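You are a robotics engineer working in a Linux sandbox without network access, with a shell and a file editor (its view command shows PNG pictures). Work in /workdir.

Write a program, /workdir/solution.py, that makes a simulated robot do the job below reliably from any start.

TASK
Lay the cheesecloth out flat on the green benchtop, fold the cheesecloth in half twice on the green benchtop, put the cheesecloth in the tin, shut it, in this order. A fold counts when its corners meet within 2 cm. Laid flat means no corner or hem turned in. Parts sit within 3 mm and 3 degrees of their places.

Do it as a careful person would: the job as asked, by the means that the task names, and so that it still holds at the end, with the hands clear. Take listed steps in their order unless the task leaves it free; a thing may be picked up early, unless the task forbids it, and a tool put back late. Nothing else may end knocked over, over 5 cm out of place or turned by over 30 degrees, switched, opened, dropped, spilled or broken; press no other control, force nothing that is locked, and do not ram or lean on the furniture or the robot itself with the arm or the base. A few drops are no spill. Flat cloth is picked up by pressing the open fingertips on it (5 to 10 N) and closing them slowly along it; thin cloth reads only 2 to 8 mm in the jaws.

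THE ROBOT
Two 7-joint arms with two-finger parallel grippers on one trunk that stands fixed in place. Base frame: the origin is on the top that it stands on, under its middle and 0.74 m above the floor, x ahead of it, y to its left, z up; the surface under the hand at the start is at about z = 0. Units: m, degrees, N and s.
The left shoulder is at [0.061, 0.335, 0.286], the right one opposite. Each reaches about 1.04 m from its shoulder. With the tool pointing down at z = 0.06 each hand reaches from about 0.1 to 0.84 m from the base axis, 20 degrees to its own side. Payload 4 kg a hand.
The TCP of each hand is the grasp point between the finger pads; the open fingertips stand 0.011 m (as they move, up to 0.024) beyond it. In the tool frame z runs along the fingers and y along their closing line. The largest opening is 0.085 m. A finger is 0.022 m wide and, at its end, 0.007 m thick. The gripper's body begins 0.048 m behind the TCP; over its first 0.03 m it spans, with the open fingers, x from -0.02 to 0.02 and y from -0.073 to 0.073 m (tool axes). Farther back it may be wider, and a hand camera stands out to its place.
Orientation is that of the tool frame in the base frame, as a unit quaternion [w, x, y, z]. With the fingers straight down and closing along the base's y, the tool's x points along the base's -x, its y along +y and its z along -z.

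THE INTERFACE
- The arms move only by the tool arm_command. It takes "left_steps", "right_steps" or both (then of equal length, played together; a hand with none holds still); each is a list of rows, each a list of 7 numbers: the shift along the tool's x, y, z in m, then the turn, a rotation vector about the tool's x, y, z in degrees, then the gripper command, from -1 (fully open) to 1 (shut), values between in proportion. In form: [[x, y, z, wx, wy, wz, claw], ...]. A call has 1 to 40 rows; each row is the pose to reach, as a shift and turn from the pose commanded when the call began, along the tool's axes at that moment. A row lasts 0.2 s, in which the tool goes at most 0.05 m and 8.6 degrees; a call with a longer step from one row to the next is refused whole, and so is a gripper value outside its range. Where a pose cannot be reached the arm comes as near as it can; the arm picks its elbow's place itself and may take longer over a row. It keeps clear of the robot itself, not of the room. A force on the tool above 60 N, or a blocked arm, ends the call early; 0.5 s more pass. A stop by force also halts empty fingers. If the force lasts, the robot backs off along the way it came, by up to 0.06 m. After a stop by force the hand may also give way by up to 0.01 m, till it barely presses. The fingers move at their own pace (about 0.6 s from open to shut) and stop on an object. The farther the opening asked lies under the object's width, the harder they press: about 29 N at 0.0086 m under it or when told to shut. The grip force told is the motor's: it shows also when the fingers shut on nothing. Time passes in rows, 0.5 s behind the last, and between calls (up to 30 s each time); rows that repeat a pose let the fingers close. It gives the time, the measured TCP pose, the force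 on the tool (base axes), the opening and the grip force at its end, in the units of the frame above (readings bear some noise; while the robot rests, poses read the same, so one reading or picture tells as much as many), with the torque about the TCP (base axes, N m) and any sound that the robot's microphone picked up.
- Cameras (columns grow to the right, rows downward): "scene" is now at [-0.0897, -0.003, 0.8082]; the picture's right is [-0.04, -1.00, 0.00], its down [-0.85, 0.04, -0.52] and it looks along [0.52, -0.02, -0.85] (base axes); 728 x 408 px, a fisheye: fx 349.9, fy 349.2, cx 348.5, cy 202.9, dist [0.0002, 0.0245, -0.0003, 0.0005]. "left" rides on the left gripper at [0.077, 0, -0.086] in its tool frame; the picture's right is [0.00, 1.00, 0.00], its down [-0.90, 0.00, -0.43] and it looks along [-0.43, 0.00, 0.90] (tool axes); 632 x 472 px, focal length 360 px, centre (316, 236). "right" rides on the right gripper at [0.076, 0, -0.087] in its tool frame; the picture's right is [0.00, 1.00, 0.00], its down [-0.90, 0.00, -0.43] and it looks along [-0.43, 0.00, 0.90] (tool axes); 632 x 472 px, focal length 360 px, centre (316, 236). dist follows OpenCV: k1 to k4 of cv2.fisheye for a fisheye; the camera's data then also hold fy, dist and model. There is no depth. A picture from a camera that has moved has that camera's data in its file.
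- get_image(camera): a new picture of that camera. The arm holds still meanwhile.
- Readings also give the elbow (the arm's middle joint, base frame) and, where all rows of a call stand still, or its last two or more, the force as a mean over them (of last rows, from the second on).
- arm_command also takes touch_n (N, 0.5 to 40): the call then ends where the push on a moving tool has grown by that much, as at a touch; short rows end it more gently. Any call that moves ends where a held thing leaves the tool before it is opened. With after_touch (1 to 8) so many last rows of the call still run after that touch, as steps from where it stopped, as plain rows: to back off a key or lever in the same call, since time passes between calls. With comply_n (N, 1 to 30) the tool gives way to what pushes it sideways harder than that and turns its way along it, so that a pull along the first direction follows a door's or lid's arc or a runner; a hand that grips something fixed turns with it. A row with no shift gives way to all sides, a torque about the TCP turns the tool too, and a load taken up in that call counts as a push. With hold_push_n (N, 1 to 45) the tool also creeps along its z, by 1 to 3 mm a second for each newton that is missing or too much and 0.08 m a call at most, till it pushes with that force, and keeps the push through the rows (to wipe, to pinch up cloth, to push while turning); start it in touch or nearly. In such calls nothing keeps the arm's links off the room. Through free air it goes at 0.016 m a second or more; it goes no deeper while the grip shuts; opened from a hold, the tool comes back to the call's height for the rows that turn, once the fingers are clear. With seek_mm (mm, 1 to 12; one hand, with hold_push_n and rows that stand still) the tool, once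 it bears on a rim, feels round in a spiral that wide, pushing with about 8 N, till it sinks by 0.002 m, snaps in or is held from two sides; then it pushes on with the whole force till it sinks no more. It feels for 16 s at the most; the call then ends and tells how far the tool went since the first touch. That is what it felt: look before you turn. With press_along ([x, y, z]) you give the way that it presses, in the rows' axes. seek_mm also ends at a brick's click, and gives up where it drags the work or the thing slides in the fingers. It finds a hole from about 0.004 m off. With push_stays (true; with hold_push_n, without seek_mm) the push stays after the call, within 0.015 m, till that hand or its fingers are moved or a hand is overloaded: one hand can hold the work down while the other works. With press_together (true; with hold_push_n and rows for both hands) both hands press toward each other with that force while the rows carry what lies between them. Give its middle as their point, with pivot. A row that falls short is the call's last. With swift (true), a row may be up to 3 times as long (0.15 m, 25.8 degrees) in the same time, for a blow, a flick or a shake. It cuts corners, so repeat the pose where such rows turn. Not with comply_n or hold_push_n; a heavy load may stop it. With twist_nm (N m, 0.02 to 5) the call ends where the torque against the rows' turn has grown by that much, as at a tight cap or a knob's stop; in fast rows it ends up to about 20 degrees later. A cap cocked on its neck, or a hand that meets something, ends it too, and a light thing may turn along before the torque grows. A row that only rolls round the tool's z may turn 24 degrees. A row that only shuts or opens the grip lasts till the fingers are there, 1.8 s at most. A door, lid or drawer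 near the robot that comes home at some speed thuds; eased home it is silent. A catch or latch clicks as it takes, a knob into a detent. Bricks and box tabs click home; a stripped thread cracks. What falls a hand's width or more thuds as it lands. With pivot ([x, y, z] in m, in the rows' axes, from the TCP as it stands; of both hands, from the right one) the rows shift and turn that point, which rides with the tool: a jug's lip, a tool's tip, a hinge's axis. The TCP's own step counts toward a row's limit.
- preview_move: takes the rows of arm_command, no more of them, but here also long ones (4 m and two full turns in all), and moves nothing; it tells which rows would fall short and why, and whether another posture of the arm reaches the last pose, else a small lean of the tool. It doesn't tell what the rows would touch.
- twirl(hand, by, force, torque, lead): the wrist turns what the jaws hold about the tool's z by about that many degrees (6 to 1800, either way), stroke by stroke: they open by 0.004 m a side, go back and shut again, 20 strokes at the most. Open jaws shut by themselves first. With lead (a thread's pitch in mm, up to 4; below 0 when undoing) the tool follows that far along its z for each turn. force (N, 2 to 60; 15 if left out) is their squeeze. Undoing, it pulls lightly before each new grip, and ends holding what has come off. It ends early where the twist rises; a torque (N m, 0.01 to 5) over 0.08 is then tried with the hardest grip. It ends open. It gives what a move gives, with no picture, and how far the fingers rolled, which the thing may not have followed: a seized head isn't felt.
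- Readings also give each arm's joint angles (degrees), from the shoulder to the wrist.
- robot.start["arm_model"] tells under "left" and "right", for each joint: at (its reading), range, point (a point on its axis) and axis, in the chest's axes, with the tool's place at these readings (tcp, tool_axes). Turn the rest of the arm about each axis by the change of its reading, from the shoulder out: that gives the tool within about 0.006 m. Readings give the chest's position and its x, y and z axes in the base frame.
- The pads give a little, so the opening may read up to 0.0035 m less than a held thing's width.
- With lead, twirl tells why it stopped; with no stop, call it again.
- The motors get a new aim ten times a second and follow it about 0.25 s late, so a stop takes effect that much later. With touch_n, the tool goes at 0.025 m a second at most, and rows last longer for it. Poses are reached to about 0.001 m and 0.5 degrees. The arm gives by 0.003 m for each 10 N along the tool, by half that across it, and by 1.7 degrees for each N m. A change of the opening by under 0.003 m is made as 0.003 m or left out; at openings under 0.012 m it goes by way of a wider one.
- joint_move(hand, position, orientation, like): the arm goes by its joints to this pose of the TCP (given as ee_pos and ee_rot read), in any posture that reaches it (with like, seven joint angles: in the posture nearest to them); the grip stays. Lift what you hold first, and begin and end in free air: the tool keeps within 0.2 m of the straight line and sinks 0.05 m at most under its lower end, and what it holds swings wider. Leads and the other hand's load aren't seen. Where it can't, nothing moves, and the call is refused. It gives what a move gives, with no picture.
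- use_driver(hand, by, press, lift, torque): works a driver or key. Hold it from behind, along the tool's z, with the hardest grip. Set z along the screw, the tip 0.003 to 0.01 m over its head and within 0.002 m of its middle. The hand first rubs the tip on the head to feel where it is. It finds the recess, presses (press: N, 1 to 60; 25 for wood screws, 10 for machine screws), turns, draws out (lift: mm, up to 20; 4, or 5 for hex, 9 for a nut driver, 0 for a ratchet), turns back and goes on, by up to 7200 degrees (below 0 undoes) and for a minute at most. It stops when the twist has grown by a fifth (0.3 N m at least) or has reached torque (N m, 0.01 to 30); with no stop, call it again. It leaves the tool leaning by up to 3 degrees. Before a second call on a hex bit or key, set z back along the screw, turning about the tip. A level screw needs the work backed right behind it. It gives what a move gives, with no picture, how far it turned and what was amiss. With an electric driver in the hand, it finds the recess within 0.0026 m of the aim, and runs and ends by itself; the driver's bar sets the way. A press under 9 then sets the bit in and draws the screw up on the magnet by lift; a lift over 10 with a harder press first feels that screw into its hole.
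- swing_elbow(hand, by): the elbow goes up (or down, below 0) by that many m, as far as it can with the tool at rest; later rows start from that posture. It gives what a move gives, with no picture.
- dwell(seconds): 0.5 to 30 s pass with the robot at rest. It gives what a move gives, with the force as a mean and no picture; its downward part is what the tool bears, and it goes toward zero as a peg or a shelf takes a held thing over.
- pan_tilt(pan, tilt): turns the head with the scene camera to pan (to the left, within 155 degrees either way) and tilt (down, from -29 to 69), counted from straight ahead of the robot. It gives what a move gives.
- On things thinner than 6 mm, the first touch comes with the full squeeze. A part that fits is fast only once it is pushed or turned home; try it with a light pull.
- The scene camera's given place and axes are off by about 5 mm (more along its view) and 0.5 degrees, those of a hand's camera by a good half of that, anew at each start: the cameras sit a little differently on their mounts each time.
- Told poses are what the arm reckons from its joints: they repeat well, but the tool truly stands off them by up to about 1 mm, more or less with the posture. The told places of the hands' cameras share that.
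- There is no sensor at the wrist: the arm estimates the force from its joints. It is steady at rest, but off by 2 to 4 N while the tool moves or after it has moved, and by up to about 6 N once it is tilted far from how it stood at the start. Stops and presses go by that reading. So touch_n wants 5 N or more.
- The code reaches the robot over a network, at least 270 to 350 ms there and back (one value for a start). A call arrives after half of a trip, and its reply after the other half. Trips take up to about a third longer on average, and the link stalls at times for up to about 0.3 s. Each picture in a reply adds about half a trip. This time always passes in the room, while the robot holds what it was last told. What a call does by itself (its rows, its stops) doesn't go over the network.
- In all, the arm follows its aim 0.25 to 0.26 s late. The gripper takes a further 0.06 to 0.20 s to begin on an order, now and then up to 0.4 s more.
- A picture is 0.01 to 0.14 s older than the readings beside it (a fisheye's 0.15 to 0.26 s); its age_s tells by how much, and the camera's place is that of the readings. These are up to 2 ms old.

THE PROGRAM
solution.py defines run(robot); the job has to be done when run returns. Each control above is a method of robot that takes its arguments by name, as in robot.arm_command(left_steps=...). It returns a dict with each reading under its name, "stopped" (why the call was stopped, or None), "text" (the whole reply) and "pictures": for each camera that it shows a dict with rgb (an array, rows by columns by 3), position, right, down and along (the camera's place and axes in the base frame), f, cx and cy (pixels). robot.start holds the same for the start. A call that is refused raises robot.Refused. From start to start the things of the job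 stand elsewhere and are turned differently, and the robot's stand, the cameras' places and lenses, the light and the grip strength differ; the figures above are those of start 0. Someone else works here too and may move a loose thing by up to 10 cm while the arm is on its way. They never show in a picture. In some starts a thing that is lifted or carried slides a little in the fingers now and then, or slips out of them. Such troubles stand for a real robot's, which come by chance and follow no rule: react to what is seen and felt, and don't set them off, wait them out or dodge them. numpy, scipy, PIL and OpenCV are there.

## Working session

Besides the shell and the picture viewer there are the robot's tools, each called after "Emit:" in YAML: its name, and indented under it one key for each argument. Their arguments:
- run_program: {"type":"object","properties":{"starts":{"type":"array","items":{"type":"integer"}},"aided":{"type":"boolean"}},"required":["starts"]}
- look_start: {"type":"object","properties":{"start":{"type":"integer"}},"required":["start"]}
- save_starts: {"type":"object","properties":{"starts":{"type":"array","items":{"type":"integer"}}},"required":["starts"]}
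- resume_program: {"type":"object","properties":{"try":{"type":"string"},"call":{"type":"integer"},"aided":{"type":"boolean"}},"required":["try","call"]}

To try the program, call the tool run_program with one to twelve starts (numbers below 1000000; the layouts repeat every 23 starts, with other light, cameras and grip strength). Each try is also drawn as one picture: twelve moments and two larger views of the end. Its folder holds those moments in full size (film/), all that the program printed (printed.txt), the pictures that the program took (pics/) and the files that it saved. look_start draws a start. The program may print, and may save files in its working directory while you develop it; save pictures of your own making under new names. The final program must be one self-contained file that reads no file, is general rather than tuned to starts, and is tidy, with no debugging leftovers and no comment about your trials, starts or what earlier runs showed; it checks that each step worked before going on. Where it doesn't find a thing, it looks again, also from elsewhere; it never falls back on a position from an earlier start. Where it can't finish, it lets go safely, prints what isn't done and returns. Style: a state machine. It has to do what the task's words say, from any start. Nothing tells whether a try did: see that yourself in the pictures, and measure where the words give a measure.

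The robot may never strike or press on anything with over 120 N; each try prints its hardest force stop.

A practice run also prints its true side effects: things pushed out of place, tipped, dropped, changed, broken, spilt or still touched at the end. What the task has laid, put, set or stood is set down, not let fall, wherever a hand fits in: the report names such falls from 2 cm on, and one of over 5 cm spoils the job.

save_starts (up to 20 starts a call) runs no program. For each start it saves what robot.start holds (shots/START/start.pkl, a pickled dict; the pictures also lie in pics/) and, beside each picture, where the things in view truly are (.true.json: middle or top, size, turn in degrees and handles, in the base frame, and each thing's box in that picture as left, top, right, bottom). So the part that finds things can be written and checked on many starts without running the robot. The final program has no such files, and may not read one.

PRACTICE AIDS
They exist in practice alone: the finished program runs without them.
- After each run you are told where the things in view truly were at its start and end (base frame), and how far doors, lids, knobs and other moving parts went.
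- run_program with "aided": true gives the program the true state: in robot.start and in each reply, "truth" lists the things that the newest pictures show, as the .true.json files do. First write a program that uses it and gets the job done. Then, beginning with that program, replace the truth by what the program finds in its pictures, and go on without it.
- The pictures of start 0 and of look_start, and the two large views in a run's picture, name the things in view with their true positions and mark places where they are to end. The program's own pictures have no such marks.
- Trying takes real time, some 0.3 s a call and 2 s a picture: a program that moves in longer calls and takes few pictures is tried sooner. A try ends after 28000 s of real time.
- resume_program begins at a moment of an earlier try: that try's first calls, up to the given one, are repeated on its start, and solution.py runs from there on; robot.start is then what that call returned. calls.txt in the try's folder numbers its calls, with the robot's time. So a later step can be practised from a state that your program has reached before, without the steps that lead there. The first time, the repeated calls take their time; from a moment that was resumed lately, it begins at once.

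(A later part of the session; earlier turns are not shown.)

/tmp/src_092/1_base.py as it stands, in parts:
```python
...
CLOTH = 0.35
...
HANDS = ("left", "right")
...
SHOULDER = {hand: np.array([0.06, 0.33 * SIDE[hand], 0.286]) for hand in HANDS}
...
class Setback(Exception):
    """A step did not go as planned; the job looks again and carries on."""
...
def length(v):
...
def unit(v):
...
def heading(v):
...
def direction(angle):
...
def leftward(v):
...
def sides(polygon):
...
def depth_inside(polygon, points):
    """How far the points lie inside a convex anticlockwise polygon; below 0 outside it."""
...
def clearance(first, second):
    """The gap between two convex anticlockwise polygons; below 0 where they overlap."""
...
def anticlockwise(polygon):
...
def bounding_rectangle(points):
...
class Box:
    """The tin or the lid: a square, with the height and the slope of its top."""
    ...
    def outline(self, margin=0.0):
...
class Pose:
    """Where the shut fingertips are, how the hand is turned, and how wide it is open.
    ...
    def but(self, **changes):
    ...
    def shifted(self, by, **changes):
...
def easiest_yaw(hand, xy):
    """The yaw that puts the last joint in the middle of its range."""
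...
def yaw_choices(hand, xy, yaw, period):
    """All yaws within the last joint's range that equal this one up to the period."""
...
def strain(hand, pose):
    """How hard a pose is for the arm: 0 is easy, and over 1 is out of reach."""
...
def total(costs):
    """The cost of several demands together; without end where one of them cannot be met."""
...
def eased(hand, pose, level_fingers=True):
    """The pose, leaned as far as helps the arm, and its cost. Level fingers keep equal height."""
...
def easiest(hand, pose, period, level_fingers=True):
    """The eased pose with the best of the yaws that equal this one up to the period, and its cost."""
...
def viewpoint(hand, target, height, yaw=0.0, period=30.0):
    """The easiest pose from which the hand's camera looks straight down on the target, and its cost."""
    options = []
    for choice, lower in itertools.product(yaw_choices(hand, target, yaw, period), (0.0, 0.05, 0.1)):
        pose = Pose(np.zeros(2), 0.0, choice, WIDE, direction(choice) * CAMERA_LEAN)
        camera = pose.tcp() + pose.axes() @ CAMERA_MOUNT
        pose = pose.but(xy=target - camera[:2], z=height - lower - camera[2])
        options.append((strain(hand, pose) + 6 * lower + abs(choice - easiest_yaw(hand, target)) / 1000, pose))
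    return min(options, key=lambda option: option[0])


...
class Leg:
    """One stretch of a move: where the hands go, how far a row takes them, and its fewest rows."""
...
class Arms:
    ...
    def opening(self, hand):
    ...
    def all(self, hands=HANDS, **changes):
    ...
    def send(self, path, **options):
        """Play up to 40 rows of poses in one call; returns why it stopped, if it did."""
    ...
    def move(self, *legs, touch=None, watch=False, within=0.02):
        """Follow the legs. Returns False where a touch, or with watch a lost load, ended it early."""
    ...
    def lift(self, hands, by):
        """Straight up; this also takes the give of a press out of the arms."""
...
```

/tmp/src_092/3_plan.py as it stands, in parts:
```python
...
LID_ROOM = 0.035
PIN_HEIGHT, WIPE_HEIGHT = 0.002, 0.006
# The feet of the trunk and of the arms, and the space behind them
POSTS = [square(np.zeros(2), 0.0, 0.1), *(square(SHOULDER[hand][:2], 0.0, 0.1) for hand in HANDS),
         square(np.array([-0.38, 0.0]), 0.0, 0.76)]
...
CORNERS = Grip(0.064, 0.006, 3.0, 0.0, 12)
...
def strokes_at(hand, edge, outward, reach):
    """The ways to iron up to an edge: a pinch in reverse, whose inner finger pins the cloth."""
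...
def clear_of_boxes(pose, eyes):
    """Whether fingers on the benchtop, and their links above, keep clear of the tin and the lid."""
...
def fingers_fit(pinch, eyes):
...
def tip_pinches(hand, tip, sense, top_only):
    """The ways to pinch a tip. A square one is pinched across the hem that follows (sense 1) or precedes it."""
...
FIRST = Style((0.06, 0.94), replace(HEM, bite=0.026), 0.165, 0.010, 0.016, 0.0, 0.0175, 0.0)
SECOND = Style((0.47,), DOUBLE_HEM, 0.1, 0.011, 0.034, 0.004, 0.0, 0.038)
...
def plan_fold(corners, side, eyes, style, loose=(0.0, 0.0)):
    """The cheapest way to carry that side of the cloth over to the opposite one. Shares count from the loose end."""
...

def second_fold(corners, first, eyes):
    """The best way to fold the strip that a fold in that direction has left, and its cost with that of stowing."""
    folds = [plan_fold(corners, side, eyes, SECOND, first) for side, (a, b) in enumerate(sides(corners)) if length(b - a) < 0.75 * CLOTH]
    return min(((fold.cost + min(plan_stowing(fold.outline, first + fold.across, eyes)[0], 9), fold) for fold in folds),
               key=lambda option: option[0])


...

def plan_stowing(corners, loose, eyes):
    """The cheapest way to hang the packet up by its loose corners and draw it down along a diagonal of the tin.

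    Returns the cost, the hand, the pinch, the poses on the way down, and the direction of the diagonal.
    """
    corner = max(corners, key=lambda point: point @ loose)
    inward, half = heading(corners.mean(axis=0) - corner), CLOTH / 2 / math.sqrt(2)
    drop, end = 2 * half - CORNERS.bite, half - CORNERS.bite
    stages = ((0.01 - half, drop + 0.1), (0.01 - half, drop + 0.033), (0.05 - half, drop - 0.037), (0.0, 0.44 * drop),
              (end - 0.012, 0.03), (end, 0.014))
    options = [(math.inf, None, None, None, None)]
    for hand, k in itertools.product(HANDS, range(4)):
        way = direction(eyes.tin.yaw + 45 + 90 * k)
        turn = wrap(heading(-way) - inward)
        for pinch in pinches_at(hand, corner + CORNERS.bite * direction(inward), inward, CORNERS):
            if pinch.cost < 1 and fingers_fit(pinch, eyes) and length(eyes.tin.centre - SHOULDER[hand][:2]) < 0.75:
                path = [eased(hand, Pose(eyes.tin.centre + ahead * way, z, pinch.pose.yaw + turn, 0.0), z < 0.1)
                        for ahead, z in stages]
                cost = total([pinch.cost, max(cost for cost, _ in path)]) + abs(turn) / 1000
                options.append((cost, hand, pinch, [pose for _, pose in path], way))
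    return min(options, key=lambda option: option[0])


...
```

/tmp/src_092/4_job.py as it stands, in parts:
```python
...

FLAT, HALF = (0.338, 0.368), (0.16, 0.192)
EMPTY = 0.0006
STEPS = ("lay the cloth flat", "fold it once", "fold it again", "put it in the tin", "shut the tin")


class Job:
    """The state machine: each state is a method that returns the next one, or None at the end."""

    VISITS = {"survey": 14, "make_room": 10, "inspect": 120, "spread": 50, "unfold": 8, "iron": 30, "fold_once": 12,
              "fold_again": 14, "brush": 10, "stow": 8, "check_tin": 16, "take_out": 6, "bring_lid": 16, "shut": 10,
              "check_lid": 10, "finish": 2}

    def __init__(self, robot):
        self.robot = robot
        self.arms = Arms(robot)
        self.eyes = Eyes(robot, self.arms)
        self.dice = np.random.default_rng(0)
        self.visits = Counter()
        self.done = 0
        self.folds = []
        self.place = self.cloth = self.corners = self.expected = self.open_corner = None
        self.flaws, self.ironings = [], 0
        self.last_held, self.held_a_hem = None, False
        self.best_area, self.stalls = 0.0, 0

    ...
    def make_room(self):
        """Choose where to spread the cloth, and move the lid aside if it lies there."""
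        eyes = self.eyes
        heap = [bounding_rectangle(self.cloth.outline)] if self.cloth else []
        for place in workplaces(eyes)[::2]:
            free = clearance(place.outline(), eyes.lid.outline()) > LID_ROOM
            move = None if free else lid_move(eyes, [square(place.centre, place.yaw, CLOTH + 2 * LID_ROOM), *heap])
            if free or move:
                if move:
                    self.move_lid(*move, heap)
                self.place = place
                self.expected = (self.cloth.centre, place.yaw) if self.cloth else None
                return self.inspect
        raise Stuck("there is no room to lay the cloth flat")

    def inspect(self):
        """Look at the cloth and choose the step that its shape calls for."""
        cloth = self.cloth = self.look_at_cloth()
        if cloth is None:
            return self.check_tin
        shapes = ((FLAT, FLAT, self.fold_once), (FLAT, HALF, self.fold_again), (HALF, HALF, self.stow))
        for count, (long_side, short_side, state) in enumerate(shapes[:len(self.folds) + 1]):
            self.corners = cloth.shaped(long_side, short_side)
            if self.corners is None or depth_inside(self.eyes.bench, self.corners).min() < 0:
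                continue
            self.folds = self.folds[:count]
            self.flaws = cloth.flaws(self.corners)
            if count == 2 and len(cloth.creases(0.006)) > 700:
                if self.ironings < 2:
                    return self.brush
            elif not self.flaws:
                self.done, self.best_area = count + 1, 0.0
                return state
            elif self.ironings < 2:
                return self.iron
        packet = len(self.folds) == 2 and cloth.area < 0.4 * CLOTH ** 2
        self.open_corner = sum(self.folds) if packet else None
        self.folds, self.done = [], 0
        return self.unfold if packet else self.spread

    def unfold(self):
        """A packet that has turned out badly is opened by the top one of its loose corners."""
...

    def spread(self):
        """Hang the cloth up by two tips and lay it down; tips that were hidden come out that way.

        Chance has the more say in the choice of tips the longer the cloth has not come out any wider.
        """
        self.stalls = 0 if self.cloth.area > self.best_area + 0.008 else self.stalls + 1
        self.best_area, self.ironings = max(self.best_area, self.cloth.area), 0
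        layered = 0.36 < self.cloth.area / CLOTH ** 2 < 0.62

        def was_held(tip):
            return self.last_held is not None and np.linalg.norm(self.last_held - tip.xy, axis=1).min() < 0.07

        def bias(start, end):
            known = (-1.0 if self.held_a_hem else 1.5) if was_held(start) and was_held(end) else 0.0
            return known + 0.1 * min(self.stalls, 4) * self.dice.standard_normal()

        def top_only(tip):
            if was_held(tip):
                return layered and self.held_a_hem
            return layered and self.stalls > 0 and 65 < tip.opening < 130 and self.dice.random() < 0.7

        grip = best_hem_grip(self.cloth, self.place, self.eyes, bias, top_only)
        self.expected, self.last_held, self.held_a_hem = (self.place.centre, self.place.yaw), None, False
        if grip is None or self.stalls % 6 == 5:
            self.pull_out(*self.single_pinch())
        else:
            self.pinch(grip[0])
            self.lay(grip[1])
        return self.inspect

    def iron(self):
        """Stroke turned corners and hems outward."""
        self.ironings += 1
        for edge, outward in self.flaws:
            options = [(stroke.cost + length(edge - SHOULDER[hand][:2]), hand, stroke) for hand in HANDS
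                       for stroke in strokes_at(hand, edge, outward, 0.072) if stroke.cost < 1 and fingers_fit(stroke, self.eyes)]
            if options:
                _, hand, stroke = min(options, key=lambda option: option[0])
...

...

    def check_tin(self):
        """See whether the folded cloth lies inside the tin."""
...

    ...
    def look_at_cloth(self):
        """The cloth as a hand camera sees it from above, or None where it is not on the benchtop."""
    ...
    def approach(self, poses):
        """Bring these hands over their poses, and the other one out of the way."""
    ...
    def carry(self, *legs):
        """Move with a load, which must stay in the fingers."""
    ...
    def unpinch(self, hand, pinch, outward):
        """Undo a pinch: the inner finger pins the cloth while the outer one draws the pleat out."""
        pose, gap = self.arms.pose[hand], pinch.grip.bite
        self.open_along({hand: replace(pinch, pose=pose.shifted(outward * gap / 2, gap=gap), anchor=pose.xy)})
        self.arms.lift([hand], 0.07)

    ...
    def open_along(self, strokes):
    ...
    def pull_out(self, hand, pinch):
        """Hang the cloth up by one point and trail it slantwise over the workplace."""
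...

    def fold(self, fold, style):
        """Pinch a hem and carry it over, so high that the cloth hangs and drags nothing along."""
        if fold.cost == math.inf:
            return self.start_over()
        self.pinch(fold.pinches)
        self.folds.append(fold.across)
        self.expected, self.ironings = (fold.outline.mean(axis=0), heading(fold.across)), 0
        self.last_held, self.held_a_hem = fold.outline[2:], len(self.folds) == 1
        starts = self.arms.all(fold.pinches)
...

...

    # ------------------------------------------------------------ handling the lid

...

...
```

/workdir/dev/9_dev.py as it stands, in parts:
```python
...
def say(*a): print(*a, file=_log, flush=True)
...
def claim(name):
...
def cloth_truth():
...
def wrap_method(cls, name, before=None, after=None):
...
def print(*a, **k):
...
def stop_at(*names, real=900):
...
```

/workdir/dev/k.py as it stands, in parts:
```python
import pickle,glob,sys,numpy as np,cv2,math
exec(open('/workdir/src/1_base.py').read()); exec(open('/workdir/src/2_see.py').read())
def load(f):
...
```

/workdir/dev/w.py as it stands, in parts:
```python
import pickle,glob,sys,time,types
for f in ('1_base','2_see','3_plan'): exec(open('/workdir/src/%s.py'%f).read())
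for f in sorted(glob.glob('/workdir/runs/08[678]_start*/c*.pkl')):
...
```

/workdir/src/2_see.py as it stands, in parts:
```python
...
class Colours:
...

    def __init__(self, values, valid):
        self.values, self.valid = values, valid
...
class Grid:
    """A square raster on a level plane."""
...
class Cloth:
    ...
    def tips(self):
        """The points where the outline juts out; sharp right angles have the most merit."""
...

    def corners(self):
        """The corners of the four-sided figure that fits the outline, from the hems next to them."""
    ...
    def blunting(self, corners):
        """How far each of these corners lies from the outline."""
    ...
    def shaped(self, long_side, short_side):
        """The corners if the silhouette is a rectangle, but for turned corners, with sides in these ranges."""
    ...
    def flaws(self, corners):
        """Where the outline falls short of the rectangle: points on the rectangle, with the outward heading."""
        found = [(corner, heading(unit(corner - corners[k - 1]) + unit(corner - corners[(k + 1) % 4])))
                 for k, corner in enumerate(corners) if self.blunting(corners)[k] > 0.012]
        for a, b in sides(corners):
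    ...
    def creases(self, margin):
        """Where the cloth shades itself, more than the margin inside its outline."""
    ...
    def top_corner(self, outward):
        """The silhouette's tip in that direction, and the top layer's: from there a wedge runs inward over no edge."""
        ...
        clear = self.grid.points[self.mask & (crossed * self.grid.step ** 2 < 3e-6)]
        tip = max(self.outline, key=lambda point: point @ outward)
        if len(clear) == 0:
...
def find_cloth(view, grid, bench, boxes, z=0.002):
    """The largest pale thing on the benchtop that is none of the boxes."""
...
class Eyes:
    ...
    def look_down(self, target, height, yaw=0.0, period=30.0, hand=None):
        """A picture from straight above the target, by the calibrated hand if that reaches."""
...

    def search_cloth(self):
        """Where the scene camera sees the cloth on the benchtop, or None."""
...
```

```bash
cd /workdir; python3 - <<'E'
import re
def sub(p, old, new):
    s=open(p).read(); assert s.count(old)==1,(p,old,s.count(old)); open(p,'w').write(s.replace(old,new))
def cut(p, a, b, new=''):
    s=open(p).read(); i=s.index(a); j=s.index(b,i); open(p,'w').write(s[:i]+new+s[j:])
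B,S,P,J=('/workdir/src/'+f for f in ('1_base.py','2_see.py','3_plan.py','4_job.py'))
sub(B,'''itertools.product(yaw_choices(hand, target, yaw, period), (0.0, 0.05, 0.1)):''','''itertools.product(yaw_choices(hand, target, yaw, period), (0.0, 0.05, 0.1) if height > 0.3 else (0.0,)):''')
sub(S,'''self.blunting(corners)[k] > 0.012]''','''self.blunting(corners)[k] > 0.0095]''')
sub(S,'''    def search_cloth(self):''','''    def corner_gap(self, corner, outward):
        """How far the top layer's corner lies from this corner of the folded cloth, in a close picture."""
        view = self.look_down(corner - 0.008 * outward, 0.21, heading(outward) + 90, 180.0)
        cloth = find_cloth(view, Grid(corner - 0.05 * outward, 0.13, 0.0005), self.bench, [self.tin, self.lid], 0.007)
        if cloth is None:
            raise Setback("the corner of the cloth is not where it was")
        return length(np.subtract(*cloth.top_corner(outward)))

    def search_cloth(self):''')
sub(P,'PIN_HEIGHT, WIPE_HEIGHT = 0.002, 0.006\n','')
cut(P,'def second_fold(','def plan_stowing(','''def second_fold(corners, first, eyes, tried=()):
    """The best way to fold the strip that a fold in that direction has left, and its cost with that of stowing.

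    The directions that have been tried are left out.
    """
    folds = [plan_fold(corners, side, eyes, SECOND, first) for side, (a, b) in enumerate(sides(corners))
             if length(b - a) < 0.75 * CLOTH and all(leftward(b - a) @ way < 0 for way in tried)]
    return min(((fold.cost + min(plan_stowing(fold.outline, first + fold.across, eyes)[0], 3), fold) for fold in folds),
               key=lambda option: option[0])


def first_fold(corners, laid, eyes):
    """The best way to fold the flat cloth.

    The hem that it was laid by, in that direction, is curled up and makes the neatest fold.
    """
    def cost(fold):
        return fold.cost + 1.5 * fold.across @ laid + min(second_fold(fold.outline, fold.across, eyes)[0], 3)

    return min((plan_fold(corners, side, eyes, FIRST) for side in range(4)), key=cost)


def plan_sliding(corners, cost_there, eyes):
    """A hand, its pose on the middle of the folded cloth, and a shift to where the next step is easy; or None."""
    def free(outline):
        return (depth_inside(eyes.bench, outline).min() > 0.01
                and all(clearance(outline, other) > 0.008 for other in (eyes.tin.outline(), eyes.lid.outline(), *POSTS)))

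    middle, best = corners.mean(axis=0), (math.inf, None)
    for far, angle in itertools.product((0.03, 0.06, 0.1, 0.15), range(0, 360, 45)):
        by = far * direction(angle)
        if 8 * far < best[0] and free(corners + by) and free(corners + by / 2):
            cost = cost_there(corners + by) + 8 * far
            for hand in HANDS:
                pose = Pose(middle, 0.008, easiest_yaw(hand, middle), 0.04)
                effort = total([strain(hand, pose), strain(hand, pose.shifted(by))])
                best = min(best, (cost + effort, (hand, pose, by)), key=lambda option: option[0])
    return best[1]


''')
cut(J,'FLAT, HALF =','class Job:','''FLAT, HALF = (0.338, 0.368), (0.16, 0.192)
# Openings of the shut jaws: on nothing, and on both layers of a double hem
EMPTY, BOTH_LAYERS = 0.0006, (0.005, 0.0085)
# How far the top corner may seem from the one under it, after one fold and after two
STRIP_GAP, PACKET_GAP = 0.013, 0.017
STEPS = ("lay the cloth flat", "fold it once", "fold it again", "put it in the tin", "shut the tin")


''')
cut(J,'    VISITS = {','    def __init__','''    VISITS = {"survey": 14, "make_room": 10, "inspect": 200, "unfold": 12, "spread": 80, "check_flat": 60, "iron": 50,
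              "fold_once": 20, "check_strip": 80, "fold_again": 40, "check_packet": 20, "slide": 20, "stow": 12,
              "check_tin": 20, "take_out": 8, "bring_lid": 16, "shut": 10, "check_lid": 10, "finish": 2}

''')
sub(J,'''        self.place = self.cloth = self.corners = self.expected = self.open_corner = None
        self.flaws, self.ironings = [], 0
''','''        self.place = self.cloth = self.corners = self.expected = self.sliding = None
        self.flaws, self.ironings, self.ends_tried = [], 0, []
''')
cut(J,'    def inspect(self):','    def spread(self):','''    def inspect(self):
        """Look at the cloth: is it a flat square, a strip that has been folded once, a packet, or none of these?"""
        self.cloth = self.look_at_cloth()
        if self.cloth is None:
            return self.check_tin
        shapes = ((FLAT, FLAT, self.check_flat), (FLAT, HALF, self.check_strip), (HALF, HALF, self.check_packet))
        for count, (long_side, short_side, check) in enumerate(shapes[:len(self.folds) + 1]):
            self.corners = self.cloth.shaped(long_side, short_side)
            if self.corners is not None and depth_inside(self.eyes.bench, self.corners).min() > 0:
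                self.folds = self.folds[:count]
                return check
        return self.start_over()

    def unfold(self):
        """A packet that has turned out badly is opened by the top one of its loose corners."""
        tip = max(self.cloth.tips(), key=lambda tip: tip.xy @ sum(self.folds))
        self.folds = []
        options = [(pinch.cost, hand, pinch) for hand in HANDS for pinch in tip_pinches(hand, tip, 0, True)
                   if pinch.cost < 1 and fingers_fit(pinch, self.eyes)]
        if not options:
            return self.spread
        self.expected, self.last_held = (self.place.centre, self.place.yaw), None
        self.pull_out(*min(options, key=lambda option: option[0])[1:])
        return self.inspect

''')
cut(J,'    def iron(self):','    def check_tin(self):','''    def check_flat(self):
        """See whether the cloth lies without a ridge, and with no corner or hem turned in."""
        self.flaws = self.cloth.flaws(self.corners)
        if len(self.cloth.creases(0.006)) > 300 or (self.flaws and self.ironings >= 2):
            return self.start_over()
        if self.flaws:
            return self.iron
        self.done, self.best_area = 1, 0.0
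        return self.fold_once

    def iron(self):
        """Stroke turned corners and hems outward."""
        self.ironings += 1
        for edge, outward in self.flaws:
            options = [(stroke.cost + length(edge - SHOULDER[hand][:2]), hand, stroke) for hand in HANDS
                       for stroke in strokes_at(hand, edge, outward, 0.055 if self.folds else 0.072)
                       if stroke.cost < 1 and fingers_fit(stroke, self.eyes)]
            if options:
                _, hand, stroke = min(options, key=lambda option: option[0])
                self.approach({hand: stroke.pose.but(xy=stroke.anchor, gap=0.0)})
                self.stroke({hand: stroke})
        return self.inspect

    def fold_once(self):
        fold = first_fold(self.corners, direction(self.place.yaw), self.eyes)
        if fold.cost == math.inf:
            return self.start_over()
        self.pinch(fold.pinches)
        self.fold_over(fold, FIRST)
        return self.inspect

    def check_strip(self):
        """See whether the corners meet at both ends of the strip. An end that has been pinched is left as it is."""
        loose, widest = self.folds[0], 0.0
        self.flaws = [] if self.ends_tried else self.cloth.flaws(self.corners)
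        for k in np.argsort(self.corners @ loose)[2:]:
            aside = leftward(loose) * np.sign((self.corners[k] - self.cloth.centre) @ leftward(loose))
            outward = unit(loose + aside)
            if not self.ends_tried or any(aside @ way < 0 for way in self.ends_tried):
                gap = self.eyes.corner_gap(self.corners[k], outward)
                widest = max(widest, gap)
                if gap > (STRIP_GAP if self.ironings or self.ends_tried else 0.0085):
                    self.flaws.append((self.corners[k] - 0.014 * aside, heading(loose)))
            if self.ends_tried:
                self.corners[k] = max(self.cloth.outline, key=lambda point: point @ outward)
        if self.flaws:
            return self.iron if self.ironings < 2 else self.start_over()
        self.done = 2
        return self.fold_again

    def fold_again(self):
        """Fold from an end only where the jaws hold both of its layers; else let it go and try the other end."""
        def best(corners):
            return second_fold(corners, self.folds[0], self.eyes, self.ends_tried)

        fold = best(self.corners)[1]
        if fold.cost == math.inf:
            return self.make_way(lambda corners: best(corners)[0])
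        (hand, pinch), = fold.pinches.items()
        self.pinch(fold.pinches)
        if BOTH_LAYERS[0] - 0.0001 * self.visits["fold_once"] < self.arms.opening(hand) < BOTH_LAYERS[1]:
            self.fold_over(fold, SECOND)
        else:
            self.unpinch(hand, pinch, -fold.across)
            self.ends_tried.append(fold.across)
            if len(self.ends_tried) == 2:
                self.folds, self.done = [], 0
        return self.inspect

    def check_packet(self):
        """See whether the top corner of the packet meets the others."""
        outward = unit(sum(self.folds))
        if self.eyes.corner_gap(max(self.corners, key=lambda point: point @ outward), outward) > PACKET_GAP:
            return self.start_over()
        self.done = 3
        return self.stow

    def slide(self):
        """Press on the middle of the folded cloth and slide it, as it is, to where the arms can go on with it."""
        arms, (hand, pose, by) = self.arms, self.sliding
        self.approach({hand: pose})
        arms.move(Leg({hand: pose}, 0.015))
        arms.send([arms.all([hand])] * 4, hold_push_n=6)
        self.expected = pose.xy + by, heading(self.folds[-1])
        self.last_held = self.last_held + by
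        shares = np.linspace(0, 1, round(length(by) / 0.006) + 1)[1:]
        arms.send([{hand: arms.pose[hand].shifted(by * share)} for share in shares], hold_push_n=6)
        arms.lift([hand], 0.05)
        return self.inspect

    def stow(self):
        """Hang the packet up by its loose corners and draw it down into the tin."""
        cost, hand, pinch, path, way = plan_stowing(self.corners, sum(self.folds), self.eyes)
        if cost == math.inf:
            return self.make_way(lambda corners: plan_stowing(corners, sum(self.folds), self.eyes)[0])
        self.pinch({hand: pinch})
        held, inward = self.arms.pose[hand].but(lean=(0.0, 0.0)), direction(pinch.inward)
        self.carry(Leg({hand: held.shifted(0.04 * inward, z=path[0].z / 2)}, 0.02),
                   Leg({hand: eased(hand, held.shifted(0.1 * inward, z=path[0].z), False)[1]}, 0.02),
                   Leg({hand: path[0]}, 0.025, arc=True), Leg({hand: path[0]}, rows=3))
        self.carry(*(Leg({hand: pose}, 0.015) for pose in path[1:]))
        self.unpinch(hand, pinch, way)
        return self.check_tin

''')
sub(J,'''        self.open_along({hand: replace(pinch, pose=pose.shifted(outward * gap / 2, gap=gap), anchor=pose.xy)})''','''        if pose.z > 0.016:
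            self.arms.move(Leg({hand: pose.but(z=0.01)}, 0.01))
        self.open_along({hand: replace(pinch, pose=pose.shifted(outward * gap / 2, gap=gap), anchor=pose.xy)})''')
sub(J,'''    def fold(self, fold, style):
        """Pinch a hem and carry it over, so high that the cloth hangs and drags nothing along."""
        if fold.cost == math.inf:
            return self.start_over()
        self.pinch(fold.pinches)
        self.folds.append(fold.across)
        self.expected, self.ironings = (fold.outline.mean(axis=0), heading(fold.across)), 0
''','''    def fold_over(self, fold, style):
        """Carry the pinched hem over, so high that the cloth hangs and drags nothing along."""
        self.folds.append(fold.across)
        self.expected, self.ironings, self.ends_tried = (fold.outline.mean(axis=0), heading(fold.across)), 0, []
''')
cut(J,'''        return self.inspect

    def start_over(self):''','    # ------------------------------------------------------------ handling the lid','''
    def make_way(self, cost_there):
        """The state that goes on where the next step cannot be done as the folded cloth lies."""
        self.sliding = plan_sliding(self.corners, cost_there, self.eyes)
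        return self.slide if self.sliding else self.start_over()

    def start_over(self):
        """The state that begins to lay the cloth flat anew."""
        self.done = 0
        if len(self.folds) == 2 and self.cloth.area < 0.4 * CLOTH ** 2:
            return self.unfold
        self.folds = []
        return self.spread

''')
sub(J,"        loose, widest = self.folds[0], 0.0\n","        loose = self.folds[0]\n")
sub(J,"                widest = max(widest, gap)\n","")
E
cat >> dev/9_dev.py <<'E'
def _K():
    c = cloth_truth()
    if not c: return "K?"
    c = np.array(c["own_corners"]); D = c[:, None] - c[None]; return "K%d/%d" % (1000 * np.linalg.norm(D, axis=2).max(), 1000 * np.linalg.norm(D[..., :2], axis=2).max())
def keep_view(view, tag, **more):
    pickle.dump(dict(rgb=view.lens["rgb"], lens={k: v for k, v in view.lens.items() if k != "rgb"}, position=view.position, axes=view.axes, bench=view.bench_colour, tag=tag, truth=cloth_truth(), **more), open("k%03d.pkl" % SPY.n, "wb"))
_last_view = [None]
wrap_method(Eyes, "view", after=lambda eyes, view, camera: _last_view.__setitem__(0, view))
def after_gap(eyes, gap, corner, outward):
    c = cloth_truth(); n = 2 if not c or c["lies_open"] > 0.38 else 4; k = ""
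    if c:
        t = np.array(c["own_corners"]); t = t[np.argsort(np.linalg.norm(t[:, :2] - corner, axis=1))[:n]]; D = t[:, None] - t[None]
        k = "K%d/%d" % (1000 * np.linalg.norm(D, axis=2).max(), 1000 * np.linalg.norm(D[..., :2], axis=2).max())
    keep_view(_last_view[0], "f1" if n == 2 else "f2", corner=corner, inward=-outward); say("  GAP", SPY.n, "D%d" % (1000 * gap), k)
wrap_method(Eyes, "corner_gap", after=after_gap)
E
cat > dev/variant.py <<'E'
stop_at(real=2300)
_k = claim("v096")
def after_pinch(job, r, pinches):
    (hand, pinch), *more = pinches.items()
    if pinch.grip is CORNERS:
        keep_view(job.eyes.view(hand), "sp", corner=pinch.anchor - CORNERS.bite * direction(pinch.inward), inward=direction(pinch.inward), opening=job.arms.opening(hand)); say("  NOTE pinched", SPY.n, _K(), cloth_truth())
wrap_method(Job, "pinch", after=after_pinch)
def pat(job):
    outward = unit(sum(job.folds)); corner = max(job.corners, key=lambda q: q @ outward); arms = job.arms
    cost, hand, pose = min(((c, h, p) for h in HANDS for c, p in [easiest(h, Pose(corner - 0.035 * outward, 0.0, heading(outward) + 90, 0.014), 180)]), key=lambda o: o[0])
    if cost > 0.9 or not clear_of_boxes(pose, job.eyes): return
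    job.approach({hand: pose.shifted(-0.02 * outward)}); k0 = _K()
    for back in (0.02, -0.003):
        p = pose.shifted(-back * outward)
        arms.move({hand: p.but(z=0.025)}, Leg({hand: p.but(z=0.006)}, 0.01, rows=3), Leg({hand: p.but(z=0.006)}, rows=2)); k1 = _K()
        arms.move({hand: p.but(z=0.03)}, Leg({hand: p.but(z=0.03)}, rows=2)); say("  NOTE pat", k0, k1, _K())
_stow = Job.stow
def stow(job):
    if plan_stowing(job.corners, sum(job.folds), job.eyes)[0] < math.inf: pat(job)
    return _stow(job)
Job.stow = stow
wrap_method(Job, "unpinch", after=lambda job, r, *a: say("  NOTE unpinched", _K()), before=lambda job, *a: say("  NOTE down", _K()))
E
cat > dev/kk.py <<'E'
import glob,re,json,sys,numpy as np
AB={'spread':'s','unfold':'U','iron':'i','slide':'>','take_out':'OUT','shut':'shut','finish':'FIN','survey':'sv','make_room':'','bring_lid':'bl'}
for d in sorted(glob.glob('/workdir/runs/%s_start*'%sys.argv[1]), key=lambda s:int(s.split('start')[-1])):
    out=[]
    for l in open(d+'/log.txt'):
        if l.startswith('STATE'):
            st=l.split()[1]
            if AB.get(st): out.append(AB[st])
        if l.startswith('  OPENING') and st in('fold_once','fold_again','stow'): out.append({'fold_once':'F1','fold_again':'F2','stow':'ST'}[st]+('' if st=='fold_once' else '['+','.join(l.split()[1:])+']'))
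        if l.startswith('  GAP'): out.append(''.join(l.split()[2:]))
        if l.startswith('  NOTE pat'): out.append('pat('+','.join(l.split()[3:]).replace('K','')+')')
        if l.startswith('  NOTE') and st=='stow' and l.split()[1] in('down','unpinched'): out.append(l.split()[1][0]+l.split()[2])
        if l.startswith('PRINT') or l.startswith('CRASH') or 'TINMOVED' in l: out.append('<'+l.strip().replace('PRINT ','').replace('Stopped, as ','').replace('the load slipped out of the fingers','slip').replace('the fingers closed on nothing','empty').split('. Not')[0].split('Done:')[0][:56]+'>')
        if l.startswith('END'): out.append(' '.join(l.split()[1:3]))
    print(d.split('start')[-1]+':',re.sub(r'\bs( s\b)+',lambda m:'s%d'%m.group(0).count('s'),' '.join(out)))
E
dev/build.sh; python3 -m pyflakes solution.py 2>/dev/null | head; sed -n '/def fold_over/,/handling the lid/p' src/4_job.py
```

```text
2042 solution.py
    def fold_over(self, fold, style):
        """Carry the pinched hem over, so high that the cloth hangs and drags nothing along."""
        self.folds.append(fold.across)
        self.expected, self.ironings, self.ends_tried = (fold.outline.mean(axis=0), heading(fold.across)), 0, []
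        self.last_held, self.held_a_hem = fold.outline[2:], len(self.folds) == 1
        starts = self.arms.all(fold.pinches)
        self.carry(*(Leg({hand: between(starts[hand], top, share).but(z=z) for hand, top in fold.tops.items()}, 0.02)
                     for share, z in ((0.35, 0.48 * style.height), (1.0, style.height))),
                   *(Leg({hand: between(fold.tops[hand], goal, share).but(z=z + 0.0002 * length(goal.lean))
                          for hand, goal in fold.goals.items()}, step)
                     for share, z, step in ((0.6, 0.48 * style.height, 0.02), (0.94, style.rest + 0.012, 0.02), (1.0, style.rest, 0.007))))
        self.release(list(fold.pinches), style.sweep * fold.across, style.slide * fold.across)

    def make_way(self, cost_there):
        """The state that goes on where the next step cannot be done as the folded cloth lies."""
        self.sliding = plan_sliding(self.corners, cost_there, self.eyes)
        return self.slide if self.sliding else self.start_over()

    def start_over(self):
        """The state that begins to lay the cloth flat anew."""
        self.done = 0
        if len(self.folds) == 2 and self.cloth.area < 0.4 * CLOTH ** 2:
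            return self.unfold
        self.folds = []
        return self.spread

    # ------------------------------------------------------------ handling the lid
```

```bash
cd /workdir; cat > /tmp/ed.py <<'E'
def sub(p, old, new):
    s=open(p).read(); assert s.count(old)==1,(p,old,s.count(old)); open(p,'w').write(s.replace(old,new))
def cut(p, a, b, new=''):
    s=open(p).read(); i=s.index(a); j=s.index(b,i); open(p,'w').write(s[:i]+new+s[j:])
B,S,P,J=('/workdir/src/'+f for f in ('1_base.py','2_see.py','3_plan.py','4_job.py'))
E
python3 - <<'E'
exec(open('/tmp/ed.py').read())
sub(S,'''    def corners(self):''','''    def tip_toward(self, way):
        return self.outline[(self.outline @ way).argmax()]

    def corners(self):''')
sub(S,"tip = max(self.outline, key=lambda point: point @ outward)","tip = self.tip_toward(outward)")
cut(J,'    def check_strip(self):','    def fold_again(self):','''    def check_strip(self):
        """See whether the corners meet at both ends of the strip."""
        loose = self.folds[0]
        self.flaws = self.cloth.flaws(self.corners)
        for aside in (leftward(loose), -leftward(loose)):
            corner = max(self.corners, key=lambda point: point @ (loose + aside))
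            if self.eyes.corner_gap(corner, unit(loose + aside)) > (STRIP_GAP if self.ironings else 0.0085):
                self.flaws.append((corner - 0.014 * aside, heading(loose)))
        if self.flaws:
            return self.iron if self.ironings < 2 else self.start_over()
        self.done = 2
        return self.fold_again

''')
cut(J,'''            self.fold_over(fold, SECOND)
        else:''','    def check_packet(self):','''            self.fold_over(fold, SECOND)
            return self.inspect
        self.unpinch(hand, pinch, -fold.across)
        if not self.ends_tried:
            self.ends_tried.append(fold.across)
            return self.change_ends
        self.folds, self.done = [], 0
        return self.inspect

    def change_ends(self):
        """Find the corners of the strip anew, by its tips, since the end that has been pinched is dented."""
        cloth = self.cloth = self.look_at_cloth()
        if cloth is None:
            return self.inspect
        loose, ahead = self.folds[0], self.ends_tried[0]
        dented, fresh, closed = map(cloth.tip_toward, (loose - ahead, loose + ahead, ahead - loose))
        self.corners = anticlockwise([dented, fresh, closed, closed + dented - fresh])
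        if (abs(length(fresh - dented) - CLOTH) > 0.025 or not HALF[0] < length(fresh - closed) < HALF[1]
                or self.eyes.corner_gap(dented, unit(loose - ahead)) > STRIP_GAP):
            return self.start_over()
        return self.fold_again

''')
sub(J,'''        arms.lift([hand], 0.05)
        return self.inspect''','''        arms.lift([hand], 0.05)
        return self.change_ends if self.ends_tried else self.inspect''')
sub(J,'"fold_again": 40, ','"fold_again": 40, "change_ends": 30, ')
sub(J,"tip = max(self.cloth.tips(), key=lambda tip: tip.xy @ sum(self.folds))\n","tip = max(self.cloth.tips(), key=lambda tip: tip.xy @ sum(self.folds))\n")
E
dev/build.sh; cat > /tmp/q.py <<'E'
import glob,pickle,sys,time,types
exec(''.join(open('/workdir/src/'+f).read() for f in ('1_base.py','2_see.py','3_plan.py')))
seen=set()
for f in sorted(glob.glob('/workdir/runs/08[678]_start*/c*.pkl')):
    d=pickle.load(open(f,'rb')); st=int(f.split('start')[1].split('/')[0])%23
    if len(d['folds'])!=1 or st in seen or st not in (2,8,10,5,7,13,14): continue
    seen.add(st)
    eyes=types.SimpleNamespace(bench=d['bench'],tin=Box(**d['tin']),lid=Box(**d['lid'])); c=bounding_rectangle(d['outline']); first=d['folds'][0]
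    f1=second_fold(c,first,eyes)[1]; f2=second_fold(c,first,eyes,[f1.across])[1]; t=time.time()
    if f2.cost==math.inf: r=plan_sliding(c,lambda q:second_fold(q,first,eyes,[f1.across])[0],eyes)
    else: r=plan_sliding(f2.outline,lambda q:plan_stowing(q,first+f2.across,eyes)[0],eyes)
    print(st,f2.cost,r and (r[0],r[2].round(3)),round(time.time()-t,1))
E
python3 /tmp/q.py
```

```text
2054 solution.py
10 0.0 ('left', array([0.06, 0.  ])) 0.2
2 0.0 ('left', array([ 0.042, -0.042])) 0.4
5 inf ('left', array([-0.  , -0.03])) 1.5
7 inf ('left', array([-0.021, -0.021])) 1.1
8 0.0 ('left', array([0.021, 0.021])) 0.9
13 inf ('left', array([0.021, 0.021])) 1.3
14 inf ('left', array([0.03, 0.  ])) 1.3
```

Emit:
run_program:
  starts: [322,324,325,326,327,328,329,330,332,333,335,336]
  aided: true

```text
start 322: the program ran to its end; ended at 1067 s after 434 calls; force stops 0; side effects: none; picture: runs/096_start322/film.png
truly, at the start (base frame, m): cheesecloth middle [0.363, -0.005, 0.021], its own corners [[0.33, -0.099, 0.001], [0.294, 0.02, 0.001], [0.263, 0.051, 0.03], [0.48, -0.039, 0.001]], 25% lying open; green benchtop top [0.28, -0.05, 0.0], turned -90.0 degrees; cloth tin top [0.351, 0.32, 0.004], turned 64.0 degrees; tin middle [0.351, 0.32, 0.023], turned 64.0 degrees; blue tin lid middle [0.354, -0.369, 0.022], turned -25.0 degrees
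truly, at the end (base frame, m): cheesecloth middle [0.407, -0.068, 0.002], its own corners [[0.222, -0.238, 0.003], [0.238, 0.112, 0.001], [0.585, 0.101, 0.014], [0.569, -0.253, 0.001]], 99% lying open; green benchtop top [0.28, -0.05, 0.0], turned -90.0 degrees; cloth tin top [0.351, 0.32, 0.004], turned 64.0 degrees; tin middle [0.351, 0.32, 0.023], turned 64.0 degrees; blue tin lid middle [0.364, -0.461, 0.022], turned 1.0 degrees

start 324: the program ran to its end; ended at 1063 s after 388 calls; force stops 0; side effects: none; picture: runs/096_start324/film.png
truly, at the start (base frame, m): cheesecloth middle [0.336, 0.224, 0.02], its own corners [[0.254, 0.161, 0.001], [0.264, 0.288, 0.001], [0.283, 0.318, 0.037], [0.417, 0.129, 0.001]], 28% lying open; green benchtop top [0.18, 0.25, 0.0], turned -90.0 degrees; cloth tin top [0.262, 0.541, 0.004], turned -98.0 degrees; tin middle [0.262, 0.541, 0.023], turned -98.0 degrees; blue tin lid middle [0.224, -0.03, 0.022], turned 95.0 degrees
truly, at the end (base frame, m): cheesecloth middle [0.227, 0.017, 0.002], its own corners [[0.139, 0.188, 0.017], [0.15, -0.152, 0.012], [0.151, -0.157, 0.001], [0.145, 0.181, 0.011]], 50% lying open; green benchtop top [0.18, 0.25, 0.0], turned -90.0 degrees; tin middle [0.262, 0.541, 0.023], turned -98.0 degrees; blue tin lid middle [-0.041, 0.594, 0.022], turned 89.0 degrees

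start 325: the program ran to its end; ended at 1153 s after 450 calls; force stops 0; side effects: none; picture: runs/096_start325/film.png
truly, at the start (base frame, m): cheesecloth middle [0.419, 0.119, 0.02], its own corners [[0.321, 0.127, 0.001], [0.421, 0.192, 0.001], [0.472, 0.219, 0.04], [0.395, -0.003, 0.001]], 26% lying open; green benchtop top [0.304, 0.191, 0.0], turned -135.0 degrees; cloth tin top [0.625, 0.396, 0.004], turned -166.0 degrees; tin middle [0.625, 0.396, 0.023], turned -166.0 degrees; blue tin lid middle [0.193, -0.098, 0.022], turned 140.0 degrees
truly, at the end (base frame, m): cheesecloth middle [0.349, 0.062, 0.002], its own corners [[0.598, 0.065, 0.006], [0.341, 0.272, 0.01], [0.099, 0.062, 0.004], [0.354, -0.184, 0.002]], 98% lying open; green benchtop top [0.304, 0.191, 0.0], turned -135.0 degrees; cloth tin top [0.625, 0.396, 0.004], turned -166.0 degrees; tin middle [0.625, 0.396, 0.023], turned -166.0 degrees; blue tin lid middle [0.517, 0.705, 0.022], turned 135.0 degrees

start 326: the program ran to its end; ended at 617 s after 235 calls; force stops 0; side effects: none; picture: runs/096_start326/film.png
truly, at the start (base frame, m): cheesecloth middle [0.474, -0.049, 0.021], its own corners [[0.415, -0.137, 0.001], [0.412, -0.01, 0.001], [0.412, 0.079, 0.007], [0.553, -0.136, 0.002]], 29% lying open; green benchtop top [0.28, -0.05, 0.0], turned -90.0 degrees; cloth tin top [0.433, 0.358, 0.004], turned 179.0 degrees; tin middle [0.433, 0.358, 0.023], turned 179.0 degrees; blue tin lid middle [0.324, -0.34, 0.022], turned 112.0 degrees
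truly, at the end (base frame, m): green benchtop top [0.28, -0.05, 0.0], turned -90.0 degrees; tin middle [0.433, 0.357, 0.023], turned 179.0 degrees; blue tin lid middle [0.433, 0.356, 0.059], turned 89.0 degrees

start 327: the program ran to its end; ended at 1114 s after 433 calls; force stops 0; side effects: none; picture: runs/096_start327/film.png
truly, at the start (base frame, m): cheesecloth middle [0.413, 0.042, 0.019], its own corners [[0.349, -0.036, 0.001], [0.357, 0.082, 0.001], [0.363, 0.103, 0.026], [0.517, -0.047, 0.001]], 27% lying open; green benchtop top [0.23, 0.0, 0.0], turned -90.0 degrees; cloth tin top [0.345, 0.309, 0.004], turned 10.0 degrees; tin middle [0.345, 0.309, 0.023], turned 10.0 degrees; blue tin lid middle [0.323, -0.327, 0.022], turned 78.0 degrees
truly, at the end (base frame, m): cheesecloth middle [0.505, -0.052, 0.003], its own corners [[0.6, -0.226, 0.003], [0.528, -0.218, 0.005], [0.502, 0.122, 0.005], [0.589, 0.11, -0.014]], 51% lying open; green benchtop top [0.23, 0.0, 0.0], turned -90.0 degrees; cloth tin top [0.345, 0.309, 0.004], turned 10.0 degrees; tin middle [0.345, 0.309, 0.023], turned 10.0 degrees; blue tin lid middle [0.381, -0.448, 0.022], turned 91.0 degrees

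start 328: the program ran to its end; ended at 1029 s after 402 calls; force stops 2, the hardest at 60 N; side effects: none; picture: runs/096_start328/film.png
truly, at the start (base frame, m): cheesecloth middle [0.412, -0.067, 0.022], its own corners [[0.345, -0.144, 0.001], [0.352, -0.025, 0.001], [0.364, 0.034, 0.038], [0.54, -0.143, 0.002]], 29% lying open; green benchtop top [0.28, -0.05, 0.0], turned -90.0 degrees; cloth tin top [0.417, 0.288, 0.004], turned 81.0 degrees; tin middle [0.417, 0.288, 0.023], turned 81.0 degrees; blue tin lid middle [0.353, -0.403, 0.022], turned -30.0 degrees
truly, at the end (base frame, m): cheesecloth middle [0.404, -0.114, 0.002], its own corners [[0.205, -0.254, 0.003], [0.433, -0.288, 0.003], [0.59, 0.028, 0.014], [0.274, 0.093, 0.001]], 86% lying open; green benchtop top [0.28, -0.05, 0.0], turned -90.0 degrees; cloth tin top [0.417, 0.288, 0.004], turned 81.0 degrees; tin middle [0.417, 0.288, 0.023], turned 81.0 degrees; blue tin lid middle [0.332, -0.517, 0.022], turned 0.0 degrees

start 329: the program ran to its end; ended at 905 s after 317 calls; force stops 0; side effects: none; picture: runs/096_start329/film.png
truly, at the start (base frame, m): cheesecloth middle [0.356, -0.048, 0.021], its own corners [[0.264, -0.091, 0.001], [0.32, 0.015, 0.002], [0.35, 0.002, 0.007], [0.423, -0.158, 0.003]], 27% lying open; green benchtop top [0.18, -0.05, 0.0], turned -90.0 degrees; cloth tin top [0.307, 0.31, 0.004], turned 176.0 degrees; tin middle [0.307, 0.31, 0.023], turned 176.0 degrees; blue tin lid middle [0.326, -0.388, 0.022], turned -131.0 degrees
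truly, at the end (base frame, m): cheesecloth middle [0.336, -0.05, 0.002], its own corners [[0.507, 0.127, 0.001], [0.481, -0.194, 0.001], [0.167, -0.229, 0.01], [0.185, 0.112, 0.005]], 96% lying open; green benchtop top [0.18, -0.05, 0.0], turned -90.0 degrees; cloth tin top [0.307, 0.31, 0.004], turned 176.0 degrees; tin middle [0.307, 0.31, 0.023], turned 176.0 degrees; blue tin lid middle [0.32, -0.424, 0.022], turned -89.0 degrees

start 330: the program ran to its end; ended at 693 s after 266 calls; force stops 0; side effects: none; picture: runs/096_start330/film.png
truly, at the start (base frame, m): cheesecloth middle [0.412, 0.101, 0.019], its own corners [[0.308, 0.094, 0.001], [0.407, 0.176, 0.001], [0.436, 0.22, 0.019], [0.42, -0.017, 0.001]], 28% lying open; green benchtop top [0.304, 0.191, 0.0], turned -135.0 degrees; cloth tin top [0.646, 0.325, 0.004], turned 158.0 degrees; tin middle [0.646, 0.325, 0.023], turned 158.0 degrees; blue tin lid middle [0.222, -0.107, 0.022], turned 41.0 degrees
truly, at the end (base frame, m): green benchtop top [0.304, 0.191, 0.0], turned -135.0 degrees; tin middle [0.646, 0.326, 0.023], turned 158.0 degrees; blue tin lid middle [0.645, 0.326, 0.059], turned 68.0 degrees

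start 332: the program ran to its end; ended at 1025 s after 374 calls; force stops 1, the hardest at 60 N; side effects: none; picture: runs/096_start332/film.png
truly, at the start (base frame, m): cheesecloth middle [0.435, 0.119, 0.02], its own corners [[0.332, 0.121, 0.001], [0.426, 0.202, 0.001], [0.478, 0.223, 0.049], [0.409, 0.016, 0.015]], 26% lying open; green benchtop top [0.304, 0.191, 0.0], turned -135.0 degrees; cloth tin top [0.648, 0.409, 0.004], turned 9.0 degrees; tin middle [0.648, 0.409, 0.023], turned 9.0 degrees; blue tin lid middle [0.201, -0.156, 0.022], turned -42.0 degrees
truly, at the end (base frame, m): cheesecloth middle [0.389, 0.055, 0.003], its own corners [[0.411, 0.302, 0.001], [0.615, 0.045, 0.013], [0.368, -0.188, 0.016], [0.15, 0.078, 0.002]], 96% lying open; green benchtop top [0.304, 0.191, 0.0], turned -135.0 degrees; cloth tin top [0.648, 0.409, 0.004], turned 9.0 degrees; tin middle [0.648, 0.409, 0.023], turned 9.0 degrees; blue tin lid middle [0.514, 0.724, 0.022], turned -45.0 degrees

start 333: the program ran to its end; ended at 402 s after 155 calls; force stops 0; side effects: none; picture: runs/096_start333/film.png
truly, at the start (base frame, m): cheesecloth middle [0.429, 0.009, 0.021], its own corners [[0.347, -0.05, 0.001], [0.359, 0.076, 0.001], [0.39, 0.068, 0.042], [0.477, -0.09, 0.001]], 24% lying open; green benchtop top [0.28, -0.05, 0.0], turned -90.0 degrees; cloth tin top [0.39, 0.426, 0.004], turned 6.0 degrees; tin middle [0.39, 0.426, 0.023], turned 6.0 degrees; blue tin lid middle [0.314, -0.289, 0.022], turned -175.0 degrees
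truly, at the end (base frame, m): green benchtop top [0.28, -0.05, 0.0], turned -90.0 degrees; tin middle [0.39, 0.425, 0.023], turned 6.0 degrees; blue tin lid middle [0.391, 0.424, 0.059], turned -174.0 degrees

start 335: the program ran to its end; ended at 1047 s after 404 calls; force stops 0; side effects: none; picture: runs/096_start335/film.png
truly, at the start (base frame, m): cheesecloth middle [0.127, 0.128, 0.019], its own corners [[0.205, 0.163, 0.001], [0.197, 0.058, 0.001], [0.171, 0.055, 0.038], [-0.001, 0.2, 0.001]], 27% lying open; green benchtop top [0.27, 0.1, 0.0], turned 90.0 degrees; cloth tin top [0.346, -0.271, 0.004], turned 81.0 degrees; tin middle [0.346, -0.271, 0.023], turned 81.0 degrees; blue tin lid middle [0.263, 0.35, 0.022], turned -98.0 degrees
truly, at the end (base frame, m): cheesecloth middle [0.288, 0.107, 0.004], its own corners [[0.209, 0.274, 0.001], [0.245, -0.061, 0.001], [0.233, -0.08, 0.01], [0.207, 0.257, 0.002]], 47% lying open; green benchtop top [0.27, 0.1, 0.0], turned 90.0 degrees; cloth tin top [0.346, -0.271, 0.004], turned 81.0 degrees; tin middle [0.346, -0.271, 0.023], turned 81.0 degrees; blue tin lid middle [0.294, 0.482, 0.022], turned -90.0 degrees

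start 336: the program ran to its end; ended at 1001 s after 392 calls; force stops 0; side effects: none; picture: runs/096_start336/film.png
truly, at the start (base frame, m): cheesecloth middle [0.439, -0.047, 0.022], its own corners [[0.401, -0.141, 0.001], [0.366, -0.021, 0.001], [0.364, 0.051, 0.039], [0.506, -0.102, 0.002]], 25% lying open; green benchtop top [0.28, -0.05, 0.0], turned -90.0 degrees; cloth tin top [0.33, 0.34, 0.004], turned 163.0 degrees; tin middle [0.33, 0.34, 0.023], turned 163.0 degrees; blue tin lid middle [0.358, -0.46, 0.022], turned -29.0 degrees
truly, at the end (base frame, m): cheesecloth middle [0.337, -0.067, 0.002], its own corners [[0.256, 0.109, 0.002], [0.251, -0.243, 0.003], [0.249, -0.243, 0.001], [0.26, 0.112, 0.002]], 50% lying open; green benchtop top [0.28, -0.05, 0.0], turned -90.0 degrees; cloth tin top [0.33, 0.34, 0.004], turned 163.0 degrees; tin middle [0.33, 0.34, 0.023], turned 163.0 degrees; blue tin lid middle [0.358, -0.46, 0.022], turned -29.0 degrees
```

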